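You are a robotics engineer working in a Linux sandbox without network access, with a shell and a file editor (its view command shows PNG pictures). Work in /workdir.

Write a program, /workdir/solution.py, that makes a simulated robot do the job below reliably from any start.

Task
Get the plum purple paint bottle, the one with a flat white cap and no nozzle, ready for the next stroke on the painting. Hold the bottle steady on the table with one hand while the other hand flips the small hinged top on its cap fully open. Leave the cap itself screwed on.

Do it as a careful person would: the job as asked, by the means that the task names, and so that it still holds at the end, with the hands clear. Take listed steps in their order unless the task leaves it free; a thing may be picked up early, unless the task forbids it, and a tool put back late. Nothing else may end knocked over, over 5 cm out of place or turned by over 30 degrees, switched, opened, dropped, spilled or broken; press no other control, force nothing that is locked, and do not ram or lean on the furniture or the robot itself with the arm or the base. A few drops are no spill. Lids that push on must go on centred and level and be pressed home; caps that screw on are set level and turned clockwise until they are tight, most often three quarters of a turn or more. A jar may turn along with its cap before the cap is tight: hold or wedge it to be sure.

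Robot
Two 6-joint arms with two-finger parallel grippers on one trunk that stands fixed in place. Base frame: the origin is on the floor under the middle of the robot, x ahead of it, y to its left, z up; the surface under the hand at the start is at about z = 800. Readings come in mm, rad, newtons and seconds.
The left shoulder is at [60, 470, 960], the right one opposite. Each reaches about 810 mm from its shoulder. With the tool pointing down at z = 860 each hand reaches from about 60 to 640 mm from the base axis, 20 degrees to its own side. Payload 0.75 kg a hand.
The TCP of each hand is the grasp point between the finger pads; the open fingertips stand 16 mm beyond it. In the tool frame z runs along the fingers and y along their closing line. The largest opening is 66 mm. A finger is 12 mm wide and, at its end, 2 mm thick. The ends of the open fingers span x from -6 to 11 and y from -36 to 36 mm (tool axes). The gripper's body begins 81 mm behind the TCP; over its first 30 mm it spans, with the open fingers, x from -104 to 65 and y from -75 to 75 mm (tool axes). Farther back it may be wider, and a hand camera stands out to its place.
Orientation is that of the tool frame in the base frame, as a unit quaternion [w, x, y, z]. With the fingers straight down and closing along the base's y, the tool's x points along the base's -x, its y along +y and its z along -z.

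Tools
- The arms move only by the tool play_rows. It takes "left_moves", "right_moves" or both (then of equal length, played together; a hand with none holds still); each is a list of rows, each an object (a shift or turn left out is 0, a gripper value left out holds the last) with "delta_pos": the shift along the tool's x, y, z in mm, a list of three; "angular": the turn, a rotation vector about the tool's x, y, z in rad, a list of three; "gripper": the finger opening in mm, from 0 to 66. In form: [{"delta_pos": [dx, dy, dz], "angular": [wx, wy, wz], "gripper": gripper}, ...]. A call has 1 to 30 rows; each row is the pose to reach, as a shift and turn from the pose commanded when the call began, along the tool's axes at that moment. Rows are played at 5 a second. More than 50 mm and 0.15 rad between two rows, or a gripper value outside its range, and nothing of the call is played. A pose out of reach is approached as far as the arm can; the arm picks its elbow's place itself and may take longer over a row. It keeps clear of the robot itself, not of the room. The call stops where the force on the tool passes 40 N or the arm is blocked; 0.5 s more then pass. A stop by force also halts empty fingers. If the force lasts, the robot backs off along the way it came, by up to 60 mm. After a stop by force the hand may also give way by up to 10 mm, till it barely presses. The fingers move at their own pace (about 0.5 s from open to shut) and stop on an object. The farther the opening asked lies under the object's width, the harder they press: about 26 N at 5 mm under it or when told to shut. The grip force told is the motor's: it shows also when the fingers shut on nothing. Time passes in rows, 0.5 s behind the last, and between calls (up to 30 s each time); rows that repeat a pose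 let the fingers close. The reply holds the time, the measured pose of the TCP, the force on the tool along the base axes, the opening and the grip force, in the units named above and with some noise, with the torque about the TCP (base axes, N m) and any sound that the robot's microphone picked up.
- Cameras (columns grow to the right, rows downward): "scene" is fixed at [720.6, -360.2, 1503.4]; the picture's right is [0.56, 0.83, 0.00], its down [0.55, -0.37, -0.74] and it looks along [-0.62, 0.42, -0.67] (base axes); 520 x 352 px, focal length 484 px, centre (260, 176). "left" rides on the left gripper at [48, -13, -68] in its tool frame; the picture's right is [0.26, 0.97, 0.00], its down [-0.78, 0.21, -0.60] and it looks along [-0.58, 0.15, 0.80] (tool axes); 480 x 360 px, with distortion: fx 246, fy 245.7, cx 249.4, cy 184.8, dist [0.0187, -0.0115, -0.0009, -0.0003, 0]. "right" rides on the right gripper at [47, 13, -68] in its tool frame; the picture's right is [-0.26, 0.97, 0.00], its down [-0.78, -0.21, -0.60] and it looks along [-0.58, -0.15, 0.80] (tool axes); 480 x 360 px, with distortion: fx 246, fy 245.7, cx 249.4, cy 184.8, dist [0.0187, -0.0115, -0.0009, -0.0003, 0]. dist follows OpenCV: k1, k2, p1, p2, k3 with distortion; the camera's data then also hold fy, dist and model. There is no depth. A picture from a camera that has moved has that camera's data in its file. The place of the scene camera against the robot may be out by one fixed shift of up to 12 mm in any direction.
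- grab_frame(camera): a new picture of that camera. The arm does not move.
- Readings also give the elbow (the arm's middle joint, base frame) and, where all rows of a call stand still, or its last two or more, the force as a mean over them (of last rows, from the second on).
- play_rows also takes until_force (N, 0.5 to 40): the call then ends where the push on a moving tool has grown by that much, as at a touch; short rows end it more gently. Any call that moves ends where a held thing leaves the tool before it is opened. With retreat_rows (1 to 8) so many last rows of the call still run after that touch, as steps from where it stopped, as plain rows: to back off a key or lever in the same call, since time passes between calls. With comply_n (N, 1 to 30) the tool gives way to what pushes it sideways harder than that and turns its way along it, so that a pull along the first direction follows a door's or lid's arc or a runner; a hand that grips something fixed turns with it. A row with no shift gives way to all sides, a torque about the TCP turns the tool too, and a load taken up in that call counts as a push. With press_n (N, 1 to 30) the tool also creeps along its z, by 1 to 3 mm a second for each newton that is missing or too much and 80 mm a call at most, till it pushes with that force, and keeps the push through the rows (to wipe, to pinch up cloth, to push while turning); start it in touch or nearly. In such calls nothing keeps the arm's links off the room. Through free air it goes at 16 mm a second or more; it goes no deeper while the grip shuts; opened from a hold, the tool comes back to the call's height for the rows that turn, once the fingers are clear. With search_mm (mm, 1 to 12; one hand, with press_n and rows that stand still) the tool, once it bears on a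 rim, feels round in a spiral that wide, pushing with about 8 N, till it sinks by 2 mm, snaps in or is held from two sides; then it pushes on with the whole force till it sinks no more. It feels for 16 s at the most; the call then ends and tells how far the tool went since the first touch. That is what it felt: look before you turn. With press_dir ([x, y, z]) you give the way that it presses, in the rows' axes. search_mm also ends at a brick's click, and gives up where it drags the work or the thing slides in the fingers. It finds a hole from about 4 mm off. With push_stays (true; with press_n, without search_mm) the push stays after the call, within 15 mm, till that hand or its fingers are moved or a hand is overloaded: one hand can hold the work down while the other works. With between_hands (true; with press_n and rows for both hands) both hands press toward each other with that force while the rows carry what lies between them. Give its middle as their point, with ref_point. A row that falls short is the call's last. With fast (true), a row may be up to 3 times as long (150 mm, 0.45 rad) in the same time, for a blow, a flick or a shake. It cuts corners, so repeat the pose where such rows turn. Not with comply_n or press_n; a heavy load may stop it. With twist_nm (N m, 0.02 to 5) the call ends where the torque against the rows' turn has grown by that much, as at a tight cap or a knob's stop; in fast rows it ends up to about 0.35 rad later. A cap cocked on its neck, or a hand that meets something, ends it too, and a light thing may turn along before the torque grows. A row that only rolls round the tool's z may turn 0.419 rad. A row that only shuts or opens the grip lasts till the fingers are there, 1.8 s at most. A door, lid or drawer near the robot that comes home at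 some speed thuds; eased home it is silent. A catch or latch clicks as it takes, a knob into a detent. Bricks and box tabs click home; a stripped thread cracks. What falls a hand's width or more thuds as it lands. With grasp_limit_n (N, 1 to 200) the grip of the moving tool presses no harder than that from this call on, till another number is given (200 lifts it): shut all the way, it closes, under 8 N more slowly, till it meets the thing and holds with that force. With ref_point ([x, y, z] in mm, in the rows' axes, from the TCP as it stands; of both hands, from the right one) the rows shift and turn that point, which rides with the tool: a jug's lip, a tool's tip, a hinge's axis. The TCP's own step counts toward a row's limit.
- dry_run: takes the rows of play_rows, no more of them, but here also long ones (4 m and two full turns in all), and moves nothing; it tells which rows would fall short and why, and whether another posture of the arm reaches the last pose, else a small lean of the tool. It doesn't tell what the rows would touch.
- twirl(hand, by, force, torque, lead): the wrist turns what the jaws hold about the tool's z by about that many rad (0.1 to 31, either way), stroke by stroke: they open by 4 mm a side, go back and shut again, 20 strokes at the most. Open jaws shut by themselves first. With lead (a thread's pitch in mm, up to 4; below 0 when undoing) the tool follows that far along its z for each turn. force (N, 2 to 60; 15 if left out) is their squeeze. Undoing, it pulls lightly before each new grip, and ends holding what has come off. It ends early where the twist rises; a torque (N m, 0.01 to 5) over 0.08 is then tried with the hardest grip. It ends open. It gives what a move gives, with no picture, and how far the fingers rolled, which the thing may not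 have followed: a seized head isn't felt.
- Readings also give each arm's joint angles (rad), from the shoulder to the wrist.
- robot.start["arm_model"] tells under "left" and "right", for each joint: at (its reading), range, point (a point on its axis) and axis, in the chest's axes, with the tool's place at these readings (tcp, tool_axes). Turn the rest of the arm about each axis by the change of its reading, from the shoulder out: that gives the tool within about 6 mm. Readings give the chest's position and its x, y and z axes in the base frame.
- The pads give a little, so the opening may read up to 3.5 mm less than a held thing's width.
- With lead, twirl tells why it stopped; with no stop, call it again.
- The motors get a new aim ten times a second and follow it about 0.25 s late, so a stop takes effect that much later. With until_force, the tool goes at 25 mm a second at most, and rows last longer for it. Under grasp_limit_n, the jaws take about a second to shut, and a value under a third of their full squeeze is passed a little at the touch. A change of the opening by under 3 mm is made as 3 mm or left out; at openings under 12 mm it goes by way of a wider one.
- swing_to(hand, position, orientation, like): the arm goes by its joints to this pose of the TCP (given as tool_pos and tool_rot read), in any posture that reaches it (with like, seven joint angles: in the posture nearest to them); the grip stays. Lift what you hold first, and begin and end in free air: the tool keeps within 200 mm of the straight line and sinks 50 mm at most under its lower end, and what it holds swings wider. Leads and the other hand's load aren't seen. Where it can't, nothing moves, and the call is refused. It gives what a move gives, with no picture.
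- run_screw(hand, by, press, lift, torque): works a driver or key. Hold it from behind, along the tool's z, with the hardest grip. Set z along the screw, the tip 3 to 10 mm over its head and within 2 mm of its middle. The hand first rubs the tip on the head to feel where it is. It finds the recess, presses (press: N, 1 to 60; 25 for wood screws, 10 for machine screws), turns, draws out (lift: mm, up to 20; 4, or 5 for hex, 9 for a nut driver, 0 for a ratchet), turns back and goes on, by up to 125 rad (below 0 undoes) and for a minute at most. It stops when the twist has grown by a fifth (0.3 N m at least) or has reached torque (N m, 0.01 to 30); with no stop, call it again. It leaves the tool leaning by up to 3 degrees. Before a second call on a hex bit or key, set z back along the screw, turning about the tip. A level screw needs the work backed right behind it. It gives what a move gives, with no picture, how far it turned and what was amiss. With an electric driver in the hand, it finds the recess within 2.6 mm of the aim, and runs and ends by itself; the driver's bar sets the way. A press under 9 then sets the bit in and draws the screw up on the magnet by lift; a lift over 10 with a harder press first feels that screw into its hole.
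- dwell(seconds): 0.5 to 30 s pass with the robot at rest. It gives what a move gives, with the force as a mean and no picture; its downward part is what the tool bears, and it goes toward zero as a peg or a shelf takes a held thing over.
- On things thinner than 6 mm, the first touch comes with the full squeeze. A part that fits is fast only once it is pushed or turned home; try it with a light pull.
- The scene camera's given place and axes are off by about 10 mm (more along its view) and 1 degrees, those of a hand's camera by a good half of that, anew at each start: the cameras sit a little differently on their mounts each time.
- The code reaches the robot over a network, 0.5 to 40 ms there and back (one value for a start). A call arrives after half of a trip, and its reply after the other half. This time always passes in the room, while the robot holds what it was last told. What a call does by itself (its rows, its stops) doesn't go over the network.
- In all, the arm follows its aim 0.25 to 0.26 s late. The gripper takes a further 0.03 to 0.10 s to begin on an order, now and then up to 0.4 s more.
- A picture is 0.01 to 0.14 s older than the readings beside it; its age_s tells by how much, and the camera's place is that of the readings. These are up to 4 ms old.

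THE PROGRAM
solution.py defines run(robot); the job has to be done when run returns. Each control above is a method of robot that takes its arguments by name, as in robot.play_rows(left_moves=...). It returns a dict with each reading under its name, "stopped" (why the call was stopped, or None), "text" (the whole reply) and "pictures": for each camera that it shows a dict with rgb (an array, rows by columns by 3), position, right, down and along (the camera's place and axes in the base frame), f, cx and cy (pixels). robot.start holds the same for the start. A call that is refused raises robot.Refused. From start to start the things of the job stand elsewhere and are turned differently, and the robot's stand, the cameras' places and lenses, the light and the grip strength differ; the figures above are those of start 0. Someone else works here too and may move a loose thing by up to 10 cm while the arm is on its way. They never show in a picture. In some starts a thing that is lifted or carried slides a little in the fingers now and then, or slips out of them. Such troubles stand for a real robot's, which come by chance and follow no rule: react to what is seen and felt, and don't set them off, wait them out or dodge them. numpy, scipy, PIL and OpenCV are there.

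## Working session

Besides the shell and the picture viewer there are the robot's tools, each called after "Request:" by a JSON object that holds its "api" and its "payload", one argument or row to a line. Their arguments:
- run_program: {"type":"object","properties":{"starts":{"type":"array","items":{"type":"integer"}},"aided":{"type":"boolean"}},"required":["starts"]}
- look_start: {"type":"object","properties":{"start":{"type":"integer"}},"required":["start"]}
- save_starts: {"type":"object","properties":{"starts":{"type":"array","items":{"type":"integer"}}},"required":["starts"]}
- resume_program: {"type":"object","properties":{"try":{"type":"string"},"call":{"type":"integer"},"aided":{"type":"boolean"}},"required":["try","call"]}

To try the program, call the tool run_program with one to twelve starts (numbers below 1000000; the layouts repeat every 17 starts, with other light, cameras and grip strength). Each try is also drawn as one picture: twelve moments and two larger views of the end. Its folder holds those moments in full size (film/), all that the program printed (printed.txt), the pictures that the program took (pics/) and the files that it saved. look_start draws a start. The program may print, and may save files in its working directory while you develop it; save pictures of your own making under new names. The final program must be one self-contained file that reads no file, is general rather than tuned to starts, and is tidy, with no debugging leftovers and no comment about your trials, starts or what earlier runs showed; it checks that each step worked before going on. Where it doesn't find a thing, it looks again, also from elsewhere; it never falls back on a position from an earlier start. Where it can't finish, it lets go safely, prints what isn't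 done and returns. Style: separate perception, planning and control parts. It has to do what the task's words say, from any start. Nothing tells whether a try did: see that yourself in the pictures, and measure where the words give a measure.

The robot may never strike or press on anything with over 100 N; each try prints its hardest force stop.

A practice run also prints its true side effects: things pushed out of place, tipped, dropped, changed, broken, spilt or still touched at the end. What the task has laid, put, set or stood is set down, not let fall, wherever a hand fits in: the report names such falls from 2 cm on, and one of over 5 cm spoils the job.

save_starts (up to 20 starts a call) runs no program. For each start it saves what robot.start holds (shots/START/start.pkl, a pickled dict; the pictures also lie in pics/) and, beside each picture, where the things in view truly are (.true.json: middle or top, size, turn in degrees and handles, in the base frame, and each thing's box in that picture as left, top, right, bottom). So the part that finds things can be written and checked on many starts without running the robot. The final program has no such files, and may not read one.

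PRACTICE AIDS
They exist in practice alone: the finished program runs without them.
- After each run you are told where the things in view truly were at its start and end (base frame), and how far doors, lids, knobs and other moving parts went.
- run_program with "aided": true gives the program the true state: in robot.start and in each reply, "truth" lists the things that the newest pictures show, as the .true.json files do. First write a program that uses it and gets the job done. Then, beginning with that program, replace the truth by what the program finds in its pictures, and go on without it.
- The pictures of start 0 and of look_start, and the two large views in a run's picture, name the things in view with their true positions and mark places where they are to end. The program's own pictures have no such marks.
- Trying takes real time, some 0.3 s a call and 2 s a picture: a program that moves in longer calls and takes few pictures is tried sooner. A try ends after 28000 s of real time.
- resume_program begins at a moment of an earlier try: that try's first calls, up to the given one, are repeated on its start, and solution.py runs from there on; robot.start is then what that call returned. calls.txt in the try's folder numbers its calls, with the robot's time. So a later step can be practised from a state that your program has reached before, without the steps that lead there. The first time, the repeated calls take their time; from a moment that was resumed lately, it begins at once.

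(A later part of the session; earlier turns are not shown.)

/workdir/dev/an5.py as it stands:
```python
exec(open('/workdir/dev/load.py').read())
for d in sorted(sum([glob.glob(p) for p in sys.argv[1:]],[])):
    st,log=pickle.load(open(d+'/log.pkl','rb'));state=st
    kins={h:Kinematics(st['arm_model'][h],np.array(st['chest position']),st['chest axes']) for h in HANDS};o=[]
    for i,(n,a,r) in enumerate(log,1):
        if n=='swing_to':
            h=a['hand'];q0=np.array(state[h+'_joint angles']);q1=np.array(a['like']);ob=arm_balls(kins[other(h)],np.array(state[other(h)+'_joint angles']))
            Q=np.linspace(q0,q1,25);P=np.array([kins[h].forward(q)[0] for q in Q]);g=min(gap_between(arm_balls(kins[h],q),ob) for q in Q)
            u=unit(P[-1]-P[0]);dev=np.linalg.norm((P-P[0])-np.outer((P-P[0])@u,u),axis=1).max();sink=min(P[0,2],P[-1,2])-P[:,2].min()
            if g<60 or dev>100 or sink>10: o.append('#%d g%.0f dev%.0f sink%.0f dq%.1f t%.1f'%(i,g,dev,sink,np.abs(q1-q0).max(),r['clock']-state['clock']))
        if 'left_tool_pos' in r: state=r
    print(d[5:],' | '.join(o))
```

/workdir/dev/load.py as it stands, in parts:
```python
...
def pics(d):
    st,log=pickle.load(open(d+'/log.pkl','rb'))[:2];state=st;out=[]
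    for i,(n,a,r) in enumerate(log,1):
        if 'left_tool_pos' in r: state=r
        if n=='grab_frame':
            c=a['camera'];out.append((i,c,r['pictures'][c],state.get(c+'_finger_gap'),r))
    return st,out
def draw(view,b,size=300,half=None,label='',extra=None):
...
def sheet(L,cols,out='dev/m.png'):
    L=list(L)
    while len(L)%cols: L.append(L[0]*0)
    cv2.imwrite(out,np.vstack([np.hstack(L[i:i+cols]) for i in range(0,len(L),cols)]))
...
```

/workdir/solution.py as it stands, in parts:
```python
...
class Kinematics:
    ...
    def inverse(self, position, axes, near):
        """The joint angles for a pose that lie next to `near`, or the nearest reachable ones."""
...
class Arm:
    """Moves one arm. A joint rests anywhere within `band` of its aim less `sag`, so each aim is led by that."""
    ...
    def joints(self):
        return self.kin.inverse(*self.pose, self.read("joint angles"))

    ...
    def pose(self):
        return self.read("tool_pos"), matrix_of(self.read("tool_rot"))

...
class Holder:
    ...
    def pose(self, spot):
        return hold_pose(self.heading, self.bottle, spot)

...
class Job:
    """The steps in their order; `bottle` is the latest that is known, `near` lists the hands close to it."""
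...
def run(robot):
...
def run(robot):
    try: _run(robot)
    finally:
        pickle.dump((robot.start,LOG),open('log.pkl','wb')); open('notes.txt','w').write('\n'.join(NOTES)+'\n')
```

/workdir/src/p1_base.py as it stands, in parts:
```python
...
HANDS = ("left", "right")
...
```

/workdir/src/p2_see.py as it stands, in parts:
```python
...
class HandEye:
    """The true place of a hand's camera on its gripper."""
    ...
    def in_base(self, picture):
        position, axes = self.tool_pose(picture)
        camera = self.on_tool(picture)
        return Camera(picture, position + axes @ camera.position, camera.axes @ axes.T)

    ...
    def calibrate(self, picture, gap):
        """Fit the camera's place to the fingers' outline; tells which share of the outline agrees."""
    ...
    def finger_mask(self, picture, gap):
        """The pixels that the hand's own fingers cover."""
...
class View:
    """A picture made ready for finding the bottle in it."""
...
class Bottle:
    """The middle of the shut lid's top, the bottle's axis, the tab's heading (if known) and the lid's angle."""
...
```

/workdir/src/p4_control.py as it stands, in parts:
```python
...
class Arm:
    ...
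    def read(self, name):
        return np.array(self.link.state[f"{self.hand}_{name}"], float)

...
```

Request:
{"api": "run_program", "payload": {
  "starts": [100,101,102,103,104,105,106,107,108,109,110,111]
}}

```text
start 100: the program ran to its end; ended at 76 s after 58 calls; force stops 0; side effects: none; picture: runs/014_start100/film.png
truly, at the start (base frame, mm): plum paint bottle middle [444.0, -74.0, 880.0], turned -86.0 degrees; plum flip top middle [444.0, -74.0, 967.0], turned to -0.0 degrees (shut 0.0, open 130.0); plum bottle cap middle [444.0, -74.0, 956.0], turned -86.0 degrees
truly, at the end (base frame, mm): plum paint bottle middle [446.0, -75.0, 880.0], turned -85.0 degrees; plum flip top middle [473.0, -72.0, 975.0], turned to 130.0 degrees (shut 0.0, open 130.0); plum bottle cap middle [446.0, -75.0, 956.0], turned -85.0 degrees
truly, parts that move: plum flip top turns from 0 (shut) to 130 (open) degrees: -0 at the start, -0 to 130 on the way, 130 at the end
Done: the hinged top stands open at about 129 degrees.

start 101: the program ran to its end; ended at 73 s after 54 calls; force stops 0; side effects: none; picture: runs/014_start101/film.png
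truly, at the start (base frame, mm): plum paint bottle middle [428.0, -26.0, 880.0], turned -19.0 degrees; plum flip top middle [428.0, -26.0, 967.0], turned to -0.0 degrees (shut 0.0, open 130.0); plum bottle cap middle [428.0, -26.0, 956.0], turned -19.0 degrees
truly, at the end (base frame, mm): plum paint bottle middle [429.0, -27.0, 880.0], turned -20.0 degrees; plum flip top middle [438.0, -1.0, 975.0], turned to 130.0 degrees (shut 0.0, open 130.0); plum bottle cap middle [429.0, -27.0, 956.0], turned -20.0 degrees; sky blue cup lid middle [581.0, 384.0, 894.0], turned -90.0 degrees
truly, parts that move: plum flip top turns from 0 (shut) to 130 (open) degrees: -0 at the start, -0 to 130 on the way, 130 at the end
Done: the hinged top stands open at about 131 degrees.

start 102: the program ran to its end; ended at 73 s after 55 calls; force stops 0; side effects: none; picture: runs/014_start102/film.png
truly, at the start (base frame, mm): plum paint bottle middle [435.0, -69.0, 880.0], turned -51.0 degrees; plum flip top middle [435.0, -69.0, 967.0], turned to -0.0 degrees (shut 0.0, open 130.0); plum bottle cap middle [435.0, -69.0, 956.0], turned -51.0 degrees
truly, at the end (base frame, mm): plum paint bottle middle [436.0, -69.0, 880.0], turned -51.0 degrees; plum flip top middle [458.0, -52.0, 975.0], turned to 130.0 degrees (shut 0.0, open 130.0); plum bottle cap middle [436.0, -69.0, 956.0], turned -51.0 degrees; sky blue cup lid middle [631.0, 284.0, 894.0], turned -90.0 degrees
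truly, parts that move: plum flip top turns from 0 (shut) to 130 (open) degrees: -0 at the start, -0 to 130 on the way, 130 at the end
Done: the hinged top stands open at about 129 degrees.

start 103: the program ran to its end; ended at 156 s after 119 calls; force stops 0; side effects: none; picture: runs/014_start103/film.png
truly, at the start (base frame, mm): plum paint bottle middle [529.0, -114.0, 880.0], turned 122.0 degrees; plum flip top middle [529.0, -114.0, 967.0], turned to -0.0 degrees (shut 0.0, open 130.0); plum bottle cap middle [529.0, -114.0, 956.0], turned 122.0 degrees
truly, at the end (base frame, mm): plum paint bottle middle [530.0, -113.0, 880.0], turned 121.0 degrees; plum flip top middle [506.0, -127.0, 975.0], turned to 130.0 degrees (shut 0.0, open 130.0); plum bottle cap middle [530.0, -113.0, 956.0], turned 121.0 degrees; sky blue cup lid middle [631.0, 284.0, 894.0], turned -90.0 degrees
truly, parts that move: plum flip top turns from 0 (shut) to 130 (open) degrees: -0 at the start, -0 to 130 on the way, 130 at the end
Setback: the lid could not be made out.
Done: the hinged top stands open at about 129 degrees.

start 104: the program ran to its end; ended at 80 s after 60 calls; force stops 0; side effects: none; picture: runs/014_start104/film.png
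truly, at the start (base frame, mm): plum paint bottle middle [378.0, -60.0, 880.0], turned 100.0 degrees; plum flip top middle [378.0, -60.0, 967.0], turned to -0.0 degrees (shut 0.0, open 130.0); plum bottle cap middle [378.0, -60.0, 956.0], turned 100.0 degrees
truly, at the end (base frame, mm): plum paint bottle middle [378.0, -60.0, 880.0], turned 100.0 degrees; plum flip top middle [351.0, -65.0, 975.0], turned to 130.0 degrees (shut 0.0, open 130.0); plum bottle cap middle [378.0, -60.0, 956.0], turned 100.0 degrees
truly, parts that move: plum flip top turns from 0 (shut) to 130 (open) degrees: -0 at the start, -0 to 130 on the way, 130 at the end
Done: the hinged top stands open at about 131 degrees.

start 105: the program ran to its end; ended at 76 s after 57 calls; force stops 0; side effects: none; picture: runs/014_start105/film.png
truly, at the start (base frame, mm): plum paint bottle middle [457.0, -113.0, 880.0], turned -77.0 degrees; plum flip top middle [457.0, -113.0, 967.0], turned to -0.0 degrees (shut 0.0, open 130.0); plum bottle cap middle [457.0, -113.0, 956.0], turned -77.0 degrees
truly, at the end (base frame, mm): plum paint bottle middle [459.0, -112.0, 880.0], turned -77.0 degrees; plum flip top middle [486.0, -106.0, 975.0], turned to 130.0 degrees (shut 0.0, open 130.0); plum bottle cap middle [459.0, -112.0, 956.0], turned -77.0 degrees; sky blue cup lid middle [581.0, 384.0, 894.0], turned -90.0 degrees
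truly, parts that move: plum flip top turns from 0 (shut) to 130 (open) degrees: -0 at the start, -0 to 130 on the way, 130 at the end
Done: the hinged top stands open at about 129 degrees.

start 106: the program ran to its end; ended at 86 s after 64 calls; force stops 0; side effects: none; picture: runs/014_start106/film.png
truly, at the start (base frame, mm): plum paint bottle middle [408.0, -25.0, 880.0], turned 82.0 degrees; plum flip top middle [408.0, -25.0, 967.0], turned to -0.0 degrees (shut 0.0, open 130.0); plum bottle cap middle [408.0, -25.0, 956.0], turned 82.0 degrees
truly, at the end (base frame, mm): plum paint bottle middle [409.0, -25.0, 880.0], turned 82.0 degrees; plum flip top middle [381.0, -21.0, 975.0], turned to 130.0 degrees (shut 0.0, open 130.0); plum bottle cap middle [409.0, -25.0, 956.0], turned 82.0 degrees
truly, parts that move: plum flip top turns from 0 (shut) to 130 (open) degrees: -0 at the start, -0 to 130 on the way, 130 at the end
Done: the hinged top stands open at about 129 degrees.

start 107: the program ran to its end; ended at 78 s after 58 calls; force stops 0; side effects: none; picture: runs/014_start107/film.png
truly, at the start (base frame, mm): plum paint bottle middle [459.0, 74.0, 880.0], turned -23.0 degrees; plum flip top middle [459.0, 74.0, 967.0], turned to -0.0 degrees (shut 0.0, open 130.0); plum bottle cap middle [459.0, 74.0, 956.0], turned -23.0 degrees; sky blue cup lid middle [631.0, 384.0, 894.0], turned -90.0 degrees
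truly, at the end (base frame, mm): plum paint bottle middle [457.0, 73.0, 880.0], turned -23.0 degrees; plum flip top middle [468.0, 99.0, 975.0], turned to 130.0 degrees (shut 0.0, open 130.0); plum bottle cap middle [457.0, 73.0, 956.0], turned -23.0 degrees
truly, parts that move: plum flip top turns from 0 (shut) to 130 (open) degrees: -0 at the start, -0 to 130 on the way, 130 at the end; teal nozzle tip turns from 0 (shut) to 130 (open) degrees: -0 at the start, -0 to -0 on the way, -0 at the end
Done: the hinged top stands open at about 127 degrees.

start 108: the program ran to its end; ended at 79 s after 61 calls; force stops 0; side effects: none; picture: runs/014_start108/film.png
truly, at the start (base frame, mm): plum paint bottle middle [478.0, 5.0, 880.0], turned 70.0 degrees; plum flip top middle [478.0, 5.0, 967.0], turned to -0.0 degrees (shut 0.0, open 130.0); plum bottle cap middle [478.0, 5.0, 956.0], turned 70.0 degrees
truly, at the end (base frame, mm): plum paint bottle middle [478.0, 4.0, 880.0], turned 69.0 degrees; plum flip top middle [452.0, 14.0, 975.0], turned to 130.0 degrees (shut 0.0, open 130.0); plum bottle cap middle [478.0, 4.0, 956.0], turned 69.0 degrees
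truly, parts that move: plum flip top turns from 0 (shut) to 130 (open) degrees: -0 at the start, -0 to 130 on the way, 130 at the end; teal nozzle tip turns from 0 (shut) to 130 (open) degrees: -0 at the start, -0 to -0 on the way, -0 at the end; mint flip top turns from 0 (shut) to 130 (open) degrees: -0 at the start, -0 to -0 on the way, -0 at the end
Done: the hinged top stands open at about 130 degrees.

start 109: the program ran to its end; ended at 77 s after 59 calls; force stops 0; side effects: none; picture: runs/014_start109/film.png
truly, at the start (base frame, mm): plum paint bottle middle [510.0, 17.0, 880.0], turned 114.0 degrees; plum flip top middle [510.0, 17.0, 967.0], turned to -0.0 degrees (shut 0.0, open 130.0); plum bottle cap middle [510.0, 17.0, 956.0], turned 114.0 degrees; sky blue cup lid middle [681.0, 284.0, 894.0], turned -90.0 degrees
truly, at the end (base frame, mm): plum paint bottle middle [511.0, 18.0, 880.0], turned 113.0 degrees; plum flip top middle [486.0, 7.0, 975.0], turned to 130.0 degrees (shut 0.0, open 130.0); plum bottle cap middle [511.0, 18.0, 956.0], turned 113.0 degrees
truly, parts that move: plum flip top turns from 0 (shut) to 130 (open) degrees: -0 at the start, -0 to 130 on the way, 130 at the end; teal nozzle tip turns from 0 (shut) to 130 (open) degrees: -0 at the start, -0 to -0 on the way, -0 at the end
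Done: the hinged top stands open at about 130 degrees.

start 110: the program ran to its end; ended at 83 s after 62 calls; force stops 0; side effects: none; picture: runs/014_start110/film.png
truly, at the start (base frame, mm): plum paint bottle middle [488.0, -69.0, 880.0], turned 115.0 degrees; plum flip top middle [488.0, -69.0, 967.0], turned to -0.0 degrees (shut 0.0, open 130.0); plum bottle cap middle [488.0, -69.0, 956.0], turned 115.0 degrees
truly, at the end (base frame, mm): plum paint bottle middle [489.0, -67.0, 880.0], turned 115.0 degrees; plum flip top middle [464.0, -79.0, 975.0], turned to 130.0 degrees (shut 0.0, open 130.0); plum bottle cap middle [489.0, -67.0, 956.0], turned 115.0 degrees
truly, parts that move: plum flip top turns from 0 (shut) to 130 (open) degrees: -0 at the start, -0 to 130 on the way, 130 at the end
Done: the hinged top stands open at about 130 degrees.

start 111: the program ran to its end; ended at 79 s after 61 calls; force stops 0; side effects: none; picture: runs/014_start111/film.png
truly, at the start (base frame, mm): plum paint bottle middle [561.0, 20.0, 880.0], turned -129.0 degrees; plum flip top middle [561.0, 20.0, 967.0], turned to -0.0 degrees (shut 0.0, open 130.0); plum bottle cap middle [561.0, 20.0, 956.0], turned -129.0 degrees
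truly, at the end (base frame, mm): plum paint bottle middle [563.0, 20.0, 880.0], turned -129.0 degrees; plum flip top middle [584.0, 2.0, 975.0], turned to 130.0 degrees (shut 0.0, open 130.0); plum bottle cap middle [563.0, 20.0, 956.0], turned -129.0 degrees
truly, parts that move: plum flip top turns from 0 (shut) to 130 (open) degrees: -0 at the start, -0 to 130 on the way, 130 at the end; teal nozzle tip turns from 0 (shut) to 130 (open) degrees: -0 at the start, -0 to -0 on the way, -0 at the end; mint flip top turns from 0 (shut) to 130 (open) degrees: -0 at the start, -0 to -0 on the way, -0 at the end
Done: the hinged top stands open at about 133 degrees.
```

```bash
cd /workdir && python dev/sum.py 'runs/014*'; python dev/an5.py 'runs/014*'
```

```text
014_start100 r tabs -174/0.15 -174/0.28 -174/0.47 |L 14,-11 15,-4 12,3 3,14 <50 .85> |S <115 .94> <122 .99> <128 .97> <129 .99>
014_start101 r tabs -110/0.32 -110/0.59 -110/0.62 |L 15,-11 15,-4 12,3 3,15 <49 .81> |S <116 .84> <128 .78> <131 .69>
014_start102 r tabs -142/0.29 -140/0.20 -140/0.51 |L 14,-11 15,-2 12,6 3,18 <41 .78> |S <123 .98> <132 .00> <129 .91>
014_start103 l tabs 32/0.33 |L 15,-16 15,-6 14,-2 14,-0 8,24 <41 .74> |S <95 .44> <44 .43> <47 .45> <61 .43> <33 .35> <48 .30> <40 .31> RESTART |S <130 .91> <35 .41> <129 .68>
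014_start104 l tabs 10/0.36 8/0.47 10/0.45 |L 16,-13 16,-3 13,5 5,13 <52 .90> |S <119 .91> <127 .96> <131 .83>
014_start105 r tabs -168/0.12 -166/0.24 -166/0.28 -166/0.34 |L 14,-11 14,-4 11,3 3,14 <48 .71> |S <128 .75> <129 .88>
014_start106 r tabs -4/0.31 -6/0.51 -6/0.55 |L 16,-10 15,-0 13,10 3,21 <53 .88> |S <120 .93> <128 .92> <129 .80>
014_start107 r tabs -112/0.18 -114/0.23 -114/0.27 |L 12,-11 13,-8 9,4 2,21 <52 .65> |S <123 .82> <129 .81> <127 .86>
014_start108 r tabs -18/0.45 -20/0.51 -20/0.65 |L 16,-10 16,-9 13,3 4,18 <55 .81> |S <123 .92> <130 .90> <130 .89>
014_start109 l tabs 24/0.37 24/0.46 24/0.50 |L 16,-13 14,1 3,15 <56 .82> |S <117 .92> <128 .95> <130 .77>
014_start110 l tabs 28/0.63 22/0.37 22/0.61 |L 18,-17 18,-4 17,-3 14,9 8,18 <49 .89> |S <125 .83> <130 .84>
014_start111 l tabs 140/0.40 140/0.45 140/0.53 |L 13,-3 14,-1 10,9 3,21 <54 .62> |S <123 .95> <129 .97> <133 .70>
014_start100 #8 g111 dev115 sink0 dq2.2 t4.1 | #24 g32 dev3 sink0 dq0.2 t1.5 | #57 g158 dev115 sink0 dq2.2 t3.3 | #58 g210 dev105 sink0 dq2.0 t3.0
014_start101 #24 g29 dev76 sink0 dq1.2 t2.7 | #54 g303 dev106 sink0 dq2.6 t3.1
014_start102 #25 g25 dev34 sink0 dq0.8 t2.1
014_start103 #9 g313 dev59 sink46 dq4.9 t4.3 | #79 g323 dev59 sink45 dq4.9 t4.3
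014_start104 #1 g38 dev34 sink0 dq1.1 t5.9 | #9 g245 dev116 sink0 dq2.0 t2.4 | #28 g26 dev3 sink0 dq0.2 t1.5 | #29 g91 dev48 sink41 dq3.0 t2.9 | #59 g172 dev139 sink0 dq2.4 t3.5
014_start105 #10 g108 dev118 sink0 dq2.2 t3.7 | #27 g39 dev2 sink0 dq0.2 t1.5 | #56 g162 dev122 sink0 dq2.2 t3.2
014_start106 #12 g172 dev109 sink0 dq2.0 t2.5 | #32 g29 dev3 sink0 dq0.2 t1.6 | #33 g83 dev46 sink42 dq3.0 t2.8 | #63 g171 dev122 sink0 dq2.3 t3.3
014_start107 #26 g26 dev3 sink0 dq0.2 t1.4 | #27 g83 dev36 sink16 dq3.3 t3.2
014_start108 #10 g93 dev127 sink0 dq2.5 t4.2 | #26 g33 dev3 sink0 dq0.2 t1.6 | #27 g98 dev42 sink36 dq2.9 t2.9 | #60 g165 dev136 sink0 dq2.5 t3.5
014_start109 #28 g25 dev3 sink0 dq0.2 t1.5 | #29 g91 dev45 sink35 dq3.0 t2.9
014_start110 #9 g240 dev54 sink45 dq5.0 t4.4 | #28 g42 dev3 sink0 dq0.2 t1.6 | #29 g103 dev42 sink36 dq2.9 t2.8
014_start111 #1 g34 dev15 sink0 dq1.1 t5.5 | #25 g28 dev3 sink0 dq0.2 t1.5 | #26 g83 dev39 sink14 dq3.4 t3.2 | #61 g214 dev108 sink0 dq1.8 t2.7
```

```bash
cd /workdir && sed -n '/Flipper come_near/,$p' runs/014_start103/notes.txt | grep -v from_above | cut -c1-150 | sed -n 1,52p; cat > dev/lp.py <<'E'
"""montage of the lid fits (or other fits) of a run"""
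exec(open('/workdir/dev/load.py').read())
import re
d=sys.argv[1];st,P=pics(d);eyes={h:HandEye(h) for h in HANDS}
for h in HANDS: eyes[h].calibrate(st['pictures'][h],66)
fits={}
for l in open(d+'/notes.txt'):
    if ' fit_lid B(' in l or ' fit_bottle B(' in l:
        v=re.findall(r'\[([^\]]*)\]',l);tab=re.findall(r'tab (\S+)',l)[0];lid=float(re.findall(r' lid (-?\d+)',l)[0])
        fits[int(l.split()[0])]=Bottle(np.array(v[0].split(),float),np.r_[np.radians(np.array(v[1].split(),float)),1],None if tab=='None' else float(tab),lid),re.findall(r' l(\d\.\d+)',l)[0]
want=list(map(int,sys.argv[2:]));L=[]
for i,c,pic,gap,r in P:
    if i in want:
        v=View(eyes[c].in_base(pic),eyes[c].finger_mask(pic,gap));b,s=fits[i]
        L.append(draw(v,b,size=300,half=int(55*246/np.linalg.norm(b.top-v.camera.position)),label='#%d %.0f %s'%(i,b.lid,s)))
sheet(L,5)
E
```

```text
32 == Flipper come_near t 
33 follow l [ 538.1  -48.9 1008.6] err [ 0.3  1.  -5.7] F (2.80 -1.60 4.70) gap 66.00 0.00 lag [ 5 -8  0 -1  9 -8 -1] 0.0s
35 gauge_friction [20.9  8.5] [-28.6  -9.4] 0.0s
36 fit_bottle B([ 534.4 -111.9  971.4] ax[0.3 0.5] tab 32 lid 0 c0.89 b0.70 l0.87) 0.7s
36 == Flipper lift_tab t 
37 follow l [555.5 -79.7 994.8] err [-1.   0.   0.4] F (-19.10 15.60 2.30) gap 66.00 0.00 lag [  1   3   0 -36  -4   4  10] 0.0s
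38 fit_bottle B([ 532.9 -113.1  973.3] ax[-0.1  2.1] tab 32 lid 0 c0.89 b0.52 l0.88) 0.6s
39 follow l [558.3 -95.1 995.7] err [-0.1 -0.2 -0.5] F (-19.90 16.40 2.50) gap 66.00 0.00 lag [  3  -4   0 -24  -1   3   3] 0.0s
40 fit_bottle B([ 532.  -114.8  975.6] ax[0.  1.8] tab 32 lid 0 c0.83 b0.64 l0.84) 0.6s
41 follow l [ 551.3 -101.6  994.8] err [ 1.5 -0.3 -4.8] F (25.10 -18.60 -4.60) gap 66.00 0.10 lag [  3 -61   0  10  16  -7 -17] 0.0s
41 push (14.00 -11.00 0.00) nail [ 15.   -0.7 -15.8] 0.0s
42 follow l [ 550.7 -101.6 1005.1] err [ 0.9 -0.7 -6.5] F (-0.30 -0.80 -7.20) gap 66.00 0.10 lag [  2 -58   0 -16  14   4  -3] 0.0s
42 push (14.00 1.00 0.00) nail [14.8 -0.6 -5.6] 0.0s
43 follow l [ 550.  -101.2 1008.5] err [ 2.3  0.9 -8.1] F (26.80 -18.60 -4.90) gap 66.00 0.10 lag [  6 -60   0  -1  15   0   2] 0.0s
43 push (11.50 6.00 0.00) nail [14.   0.  -2.1] 0.0s
44 follow l [ 549.5 -100.7 1010.5] err [  3.5   2.3 -11.2] F (2.10 -0.50 -8.60) gap 66.00 0.10 lag [  7 -58   0 -11   6   2   3] 0.0s
44 push (9.50 11.00 0.00) nail [13.9  0.9 -0.1] 0.0s
45 follow l [ 544.9 -104.2 1035.3] err [ 0.6 -0.4  7.6] F (4.40 -3.30 -3.70) gap 66.00 0.10 lag [  3 -49   0   2  16  -2 -17] 0.0s
45 push (7.50 17.00 0.00) nail [ 8.  -1.2 24.5] 0.0s
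46 follow l [ 555.   -98.5 1014.8] err [ 1.  -0.5 -4.7] F (-8.30 6.50 2.40) gap 66.00 0.00 lag [ -3 -13   0   0  16  -2 -14] 0.0s
46 == Flipper measure_lid t 
47 fit_lid B([ 531.  -116.   975.8] ax[0.5 0.8] tab 35 lid 41 c0.82 b0.48 l0.74) 0.7s
47 == Flipper swing_lid t 
48 follow l [ 553.7  -99.8 1010.7] err [ 0.5 -0.5 -8.7] F (7.90 -5.40 -5.70) gap 66.00 0.00 lag [  2 -55   0 -14   0   2   4] 0.0s
49 follow l [ 552.6 -100.  1026.3] err [-0.6 -0.7  6.9] F (-2.60 1.70 -5.50) gap 66.00 0.00 lag [  2 -52   0 -13   0   4   7] 0.0s
50 follow l [ 553.4  -99.1 1016.7] err [ 0.2  0.2 -2.7] F (24.00 -19.70 -3.60) gap 66.00 0.00 lag [ -2 -59   0   6  10  -9  -4] 0.0s
51 follow l [ 533.  -109.7 1043.8] err [-1.5  1.3 24.1] F (25.40 -20.10 -3.20) gap 66.00 0.00 lag [  3 -59   0   6  10  -7  -9] 0.0s
51 push (-3.00 8.61 0.00) nail [-3.7  0.6 32.7] 0.0s
52 follow l [ 516.2 -121.5 1029.7] err [-0.5  0.6  6.3] F (22.50 -19.70 -3.00) gap 66.00 0.00 lag [  2 -55   0   2  15  -5 -11] 0.0s
52 push (-24.00 12.00 0.00) nail [-24.3   0.5  18.3] 0.0s
53 fit_lid B([ 532.5 -119.3  975.8] ax[ 5.2 -7.1] tab 29 lid 95 c0.44 b0.32 l0.44) 0.7s
54 follow l [ 513.6 -123.2 1022.3] err [-0.6  0.4 -1.2] F (-6.80 7.70 3.10) gap 66.00 0.00 lag [  2  -8   0 -17 -16   2  20] 0.0s
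54 push (-27.00 12.00 0.00) nail [-27.3   0.5  10.9] 0.0s
55 fit_lid B([ 530.4 -119.3  974.2] ax[ 1.2 -7.5] tab 15 lid 44 c0.43 b0.32 l0.43) 0.6s
56 follow l [ 511.5 -125.  1025.4] err [-0.2  0.2  1.9] F (-18.30 16.90 1.40) gap 66.00 0.10 lag [  3 -12   0 -16   0   1   4] 0.0s
56 push (-30.00 12.00 0.00) nail [-30.    0.1  13.9] 0.0s
57 fit_lid B([ 530.6 -119.8  974.9] ax[ 2.2 -8.7] tab 17 lid 47 c0.45 b0.28 l0.45) 0.6s
58 follow l [ 508.7 -125.9 1023.3] err [-0.4  0.9 -0.2] F (22.20 -20.70 -4.00) gap 66.00 0.10 lag [  2 -50   0 -10   2  -3   4] 0.0s
58 push (-33.00 12.00 0.00) nail [-32.9   1.1  11.8] 0.0s
59 fit_lid B([ 532.9 -119.4  970.9] ax[ 4.2 -6.8] tab 16 lid 61 c0.40 b0.32 l0.43) 0.6s
60 follow l [ 540.  -79. 1032.] err [0.1 0.6 1.1] F (21.40 -18.70 -2.70) gap 66.00 0.10 lag [ -2 -53   0  -5   2   6   2] 0.0s
60 == Flipper measure_lid t 
61 fit_lid B([ 532.5 -113.   974.1] ax[2.1 0.6] tab 27 lid 33 c0.56 b0.92 l0.35) 0.6s
62 follow l [ 545.6  -53.  1022.3] err [-0.6  0.4  1.6] F (21.50 -17.80 -3.10) gap 66.00 0.00 lag [ -2 -53   0  -3   1   1   0] 0.0s
63 fit_lid B([ 533.2 -110.4  975.1] ax[-0.4  3.1] tab 44 lid 48 c0.43 b0.42 l0.30) 0.6s
64 follow l [ 544.5  -49.3 1012.3] err [-0.5 -0.6  1.6] F (21.30 -16.50 -2.80) gap 66.00 0.10 lag [ -3 -54   0   4  10  -1  -7] 0.0s
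65 fit_lid B([ 534.7 -113.7  970.8] ax[ 1.3 -1. ] tab 45 lid 40 c0.42 b0.73 l0.31) 0.6s
65 == Job clear_away t 78.80
65 == Flipper leave t 
66 follow l [ 546.4  -53.4 1011.8] err [ 0.2  0.1 -1. ] F (21.20 -16.40 -4.20) gap 66.00 0.00 lag [ -3 -55   0   3   9   2  -7] 0.0s
67 follow l [ 545.8  -52.  1076.9] err [-0.9  0.6  1.2] F (-0.30 -1.70 -7.60) gap 66.00 0.00 lag [ -2 -47   0 -24  -3   3   4] 0.0s
67 == Holder leave t 
```

```bash
cd /workdir && python dev/lp.py runs/014_start103 47 53 55 57 59 61 63 65 $(grep -E "fit_lid|fit_bottle" runs/014_start103/notes.txt | awk '$1>75{print $1}' | uniq | tr '\n' ' '); sed -n '/^7[0-9] == Job survey/,$p' runs/014_start103/notes.txt | grep -E "fit_|push|==" | cut -c1-120
```

```text
75 == Job survey t 92.20
77 fit_bottle B([ 530.2 -116.4  963.9] ax[4.8 1.8] tab 32 lid 41 c0.64 b0.88 l0.58) 0.7s
77 == Job hold t 99.50
81 == Job watch t 109.30
82 fit_bottle B([ 527.6 -124.7  964. ] ax[-0.6  5. ] tab 32 lid 41 c0.51 b0.50 l0.46) 0.9s
82 == Holder come_near t 
86 fit_bottle B([ 519.3 -109.8  972.8] ax[ 0.6 -1.9] tab 32 lid 41 c0.57 b0.82 l0.38) 0.7s
88 fit_bottle B([ 520.8 -109.2  971.7] ax[-0.1 -1.1] tab 32 lid 41 c0.45 b0.81 l0.14) 0.6s
88 == Holder take_hold t 
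90 fit_bottle B([ 524.3 -106.2  972.6] ax[0.7 0.6] tab 32 lid 41 c0.44 b0.57 l0.43) 0.5s
92 fit_bottle B([ 523.8 -108.4  973.3] ax[-0.1 -0.6] tab 32 lid 41 c0.03 b0.84 l0.03) 0.5s
94 == Job watch t 122.70
95 fit_bottle B([ 527.5 -118.4  972.3] ax[-1.8  7.8] tab 32 lid 41 c0.58 b0.69 l0.45) 0.9s
95 == Job flip t 122.70
98 == Flipper come_near t 
102 fit_bottle B([ 536.7 -111.4  968.6] ax[ 1.9 -1.4] tab 32 lid 41 c0.34 b0.61 l0.19) 0.8s
102 == Flipper swing_lid t 
105 push (-3.00 8.61 0.00) nail [ 0.2 -0.1  9.4] 0.0s
106 push (-24.00 12.00 0.00) nail [-25.2   0.1  10.1] 0.0s
107 fit_lid B([ 531.4 -109.8  973.9] ax[1.4 1.1] tab 35 lid 130 c0.92 b0.24 l0.91) 0.6s
108 push (-27.00 12.00 0.00) nail [-27.3   0.1  12.7] 0.0s
109 == Flipper measure_lid t 
110 fit_lid B([ 534.  -110.4  973.2] ax[1.  0.7] tab 30 lid 35 c0.63 b0.88 l0.41) 0.7s
112 fit_lid B([ 535.5 -109.9  971.9] ax[0.5 1.1] tab 35 lid 129 c0.87 b0.61 l0.68) 0.6s
112 == Job clear_away t 142.20
112 == Flipper leave t 
114 == Holder leave t 
```

View /workdir/dev/m.png

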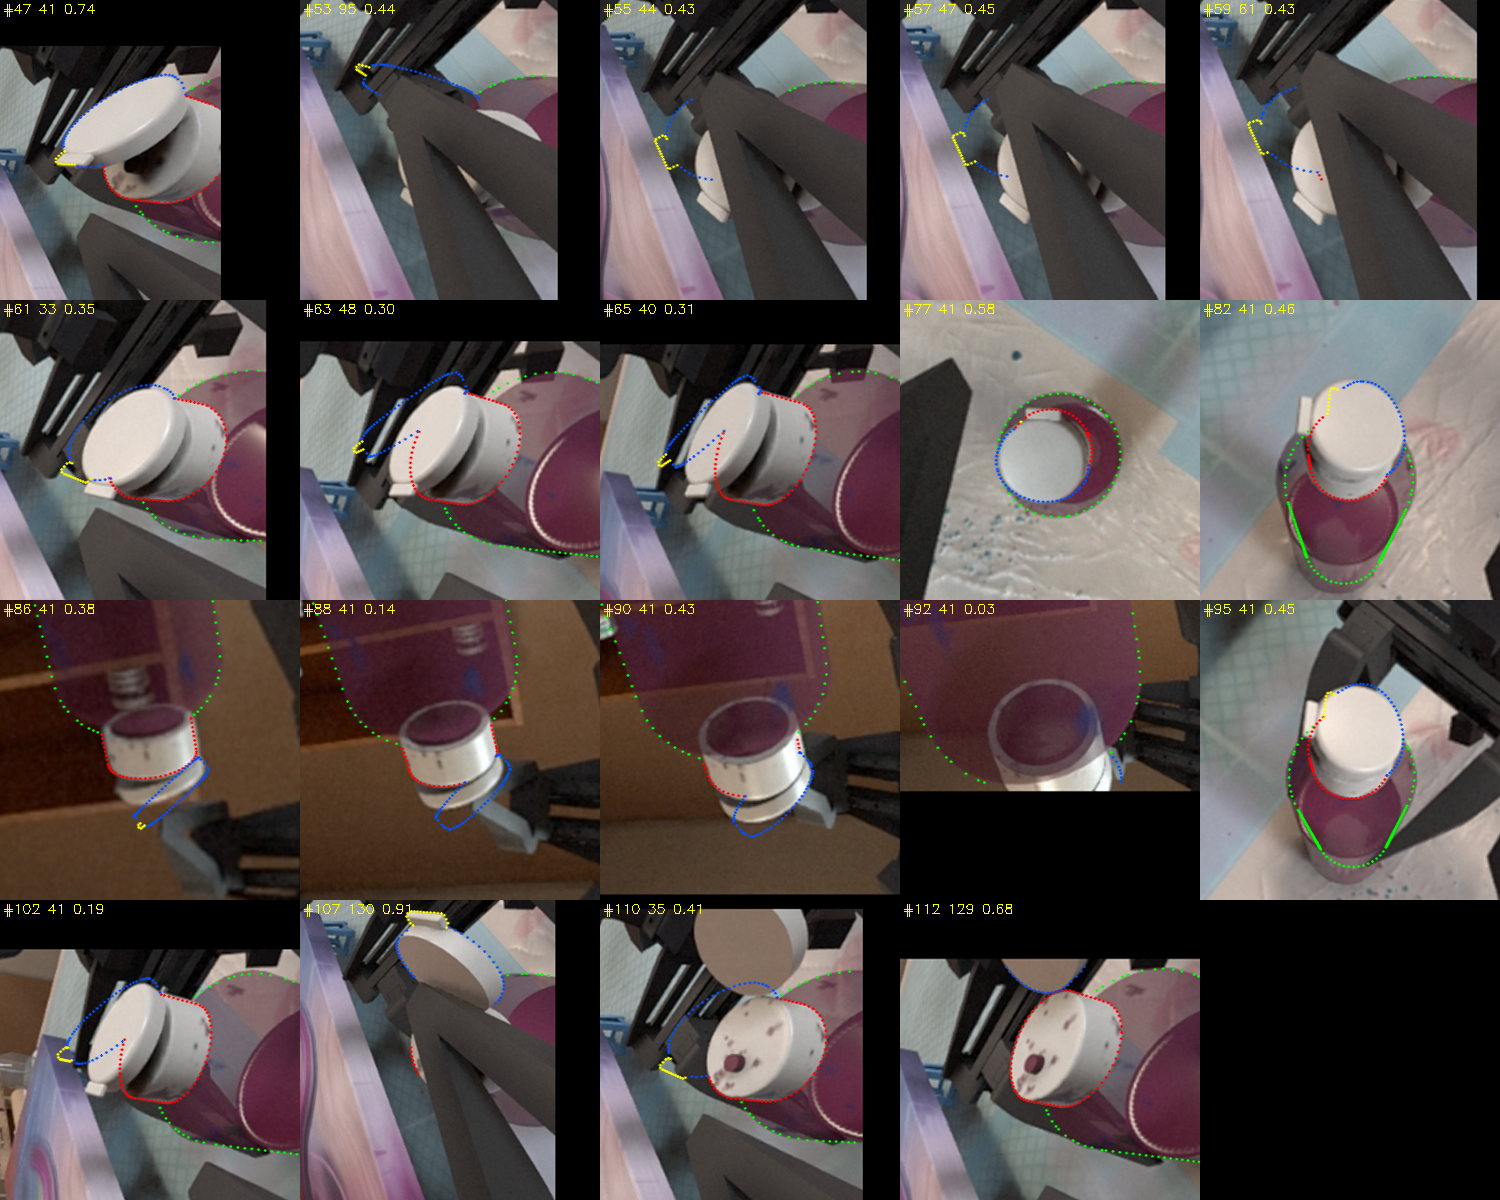

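```bash
cd /workdir && cat > dev/replay.py <<'E'
"""replay a run's own program on its recorded replies, and print the arm model's internals"""
import sys,pickle,numpy as np
d=sys.argv[1];lo,hi=map(int,sys.argv[2:4])
src=open(d+'/solution.py').read().split('\nimport pickle, time')[0];exec(src)
np.set_printoptions(precision=0,suppress=True,linewidth=220)
st,log=pickle.load(open(d+'/log.pkl','rb'));N=[0]
class Done(BaseException): pass
class R:
    start=st
    class Refused(Exception): pass
    def __getattr__(self,name):
        def f(**a):
            if N[0]>=hi: raise Done()
            n,_,r=log[N[0]];assert n==name,(N[0],n,name);N[0]+=1;return r
        return f
_f=Arm.follow
def f(self,poses,step=25.,free=True):
    q0,a0,s0=self.joints,self.aim.copy(),self.sag.copy();goal=self.kin.inverse(*poses[-1],q0);_f(self,poses,step,free);k=[1,3]
    if N[0]>=lo: print(N[0],'want',(goal-q0)[k]*1e3,'got',(self.joints-q0)[k]*1e3,'daim',(self.aim-a0)[k]*1e3,'lag',(self.aim-self.joints)[k]*1e3,'sag',s0[k]*1e3,'->',self.sag[k]*1e3,'band',self.band[k]*1e3,'zerr',round(self.pose[0][2]-poses[-1][0][2],1),'q',self.joints[[1,3,5]]*100)
Arm.follow=f
Job.clear_away=lambda s:None
try: run(R())
except Done: pass
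E
python dev/replay.py runs/014_start103 33 60; python dev/replay.py runs/014_start111 28 42
```

```text
33 want [56. 30.] got [62. 31.] daim [61. 46.] lag [-8. -1.] sag [-20.  -6.] -> [-25.  -8.] band [18.  7.] zerr -5.7 q [ 79. 102.  67.]
37 want [ 159. -275.] got [ 148. -256.] daim [ 159. -275.] lag [  3. -36.] sag [-29.  -9.] -> [-20. -24.] band [21.  8.] zerr 0.4 q [96. 75. 65.]
39 want [  92. -183.] got [  97. -192.] daim [  90. -180.] lag [ -4. -24.] sag [-20. -24.] -> [-24. -17.] band [21.  8.] zerr -0.5 q [105.  56.  68.]
41 want [-28.  43.] got [-13.  24.] daim [-69.  58.] lag [-61.  10.] sag [-24. -17.] -> [-24. -17.] band [21.  8.] zerr -4.8 q [104.  58.  65.]
42 want [-22. -10.] got [ -9. -20.] daim [ -6. -45.] lag [-58. -16.] sag [-24. -17.] -> [-24. -17.] band [21.  8.] zerr -6.5 q [103.  56.  66.]
43 want [-21.   9.] got [-6.  2.] daim [-8. 16.] lag [-60.  -1.] sag [-24. -17.] -> [-24. -17.] band [21.  8.] zerr -8.1 q [103.  56.  66.]
44 want [-21.   4.] got [-9.  5.] daim [-6. -4.] lag [-58. -11.] sag [-24. -17.] -> [-24. -17.] band [21.  8.] zerr -11.2 q [102.  57.  66.]
45 want [-19. -10.] got [-15. -38.] daim [ -6. -25.] lag [-49.   2.] sag [-24. -17.] -> [-24. -17.] band [21.  8.] zerr 7.6 q [100.  53.  67.]
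46 want [ 30. -11.] got [ 40. -19.] daim [ 76. -22.] lag [-13.  -0.] sag [-24. -17.] -> [-24. -17.] band [21.  8.] zerr -4.7 q [104.  51.  68.]
48 want [-8.  5.] got [ 2. 10.] daim [-40.  -4.] lag [-55. -14.] sag [-24. -17.] -> [-32. -21.] band [21.  8.] zerr -8.7 q [104.  52.  68.]
49 want [-10.  -5.] got [-10. -21.] daim [ -8. -21.] lag [-52. -13.] sag [-32. -21.] -> [-31.  -8.] band [21.  8.] zerr 6.9 q [103.  50.  69.]
50 want [ 1. 16.] got [ 7. 10.] daim [ 0. 30.] lag [-59.   6.] sag [-31.  -8.] -> [-70.  -3.] band [21.  8.] zerr -2.7 q [104.  51.  69.]
51 want [-62. 115.] got [-94. 114.] daim [-95. 114.] lag [-59.   6.] sag [-70.  -3.] -> [-45.  -3.] band [21.  8.] zerr 24.1 q [95. 62. 63.]
52 want [-9. 66.] got [-20.  70.] daim [-15.  66.] lag [-55.   2.] sag [-45.  -3.] -> [-36.  -5.] band [21.  8.] zerr 6.3 q [93. 69. 58.]
54 want [6. 6.] got [-0. 26.] daim [46.  6.] lag [ -8. -17.] sag [-36.  -5.] -> [-36.  -5.] band [21.  8.] zerr -1.2 q [93. 72. 57.]
56 want [  2. -11.] got [-1. -9.] daim [-5. -8.] lag [-12. -16.] sag [-36.  -5.] -> [-36.  -5.] band [21.  8.] zerr 1.9 q [93. 71. 58.]
58 want [-1.  6.] got [-8. 18.] daim [-46.  25.] lag [-50. -10.] sag [-36.  -5.] -> [-36.  -5.] band [21.  8.] zerr -0.2 q [92. 73. 57.]
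60 want [-53.  76.] got [-57.  84.] daim [-60.  89.] lag [-53.  -5.] sag [-36.  -5.] -> [-36.  -5.] band [21.  8.] zerr 1.1 q [86. 81. 65.]
28 want [72. 63.] got [68. 68.] daim [70. 66.] lag [ 1. -4.] sag [-20.  -6.] -> [-18. -10.] band [18.  7.] zerr -0.9 q [ 40. 176.  60.]
32 want [  81. -151.] got [  81. -156.] daim [  81. -151.] lag [ -0. -22.] sag [-20. -17.] -> [-20. -13.] band [19. 10.] zerr 2.7 q [ 51. 159.  50.]
33 want [1. 5.] got [4. 5.] daim [ 1. 24.] lag [-3. -4.] sag [-20. -13.] -> [-22. -14.] band [19. 10.] zerr -2.1 q [ 51. 160.  50.]
35 want [ 37. -81.] got [ 41. -90.] daim [  37. -100.] lag [ -7. -14.] sag [-22. -14.] -> [-25.  -6.] band [19. 10.] zerr 1.2 q [ 55. 151.  48.]
36 want [-4.  9.] got [1. 9.] daim [-41.  27.] lag [-49.   4.] sag [-25.  -6.] -> [-34.  -6.] band [19. 10.] zerr -2.8 q [ 55. 152.  48.]
37 want [-5.  0.] got [-9.  4.] daim [-9.  0.] lag [-48.  -0.] sag [-34.  -6.] -> [-30.  -9.] band [19. 10.] zerr 1.3 q [ 54. 152.  48.]
39 want [ 29. -51.] got [ 21. -57.] daim [ 66. -71.] lag [ -3. -14.] sag [-30.  -9.] -> [-30.  -9.] band [19. 10.] zerr 7.6 q [ 56. 146.  47.]
40 want [-11.  -5.] got [-4. -8.] daim [-57. -11.] lag [-55. -16.] sag [-30.  -9.] -> [-30.  -9.] band [19. 10.] zerr -2.4 q [ 56. 146.  46.]
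41 want [ -6. -16.] got [ -6. -23.] daim [  0. -19.] lag [-49. -12.] sag [-30.  -9.] -> [-30.  -9.] band [19. 10.] zerr 3.3 q [ 55. 143.  45.]
42 want [ 13. -52.] got [  8. -54.] daim [ 51. -59.] lag [ -6. -17.] sag [-30.  -9.] -> [-30.  -9.] band [19. 10.] zerr 4.6 q [ 56. 138.  44.]
```

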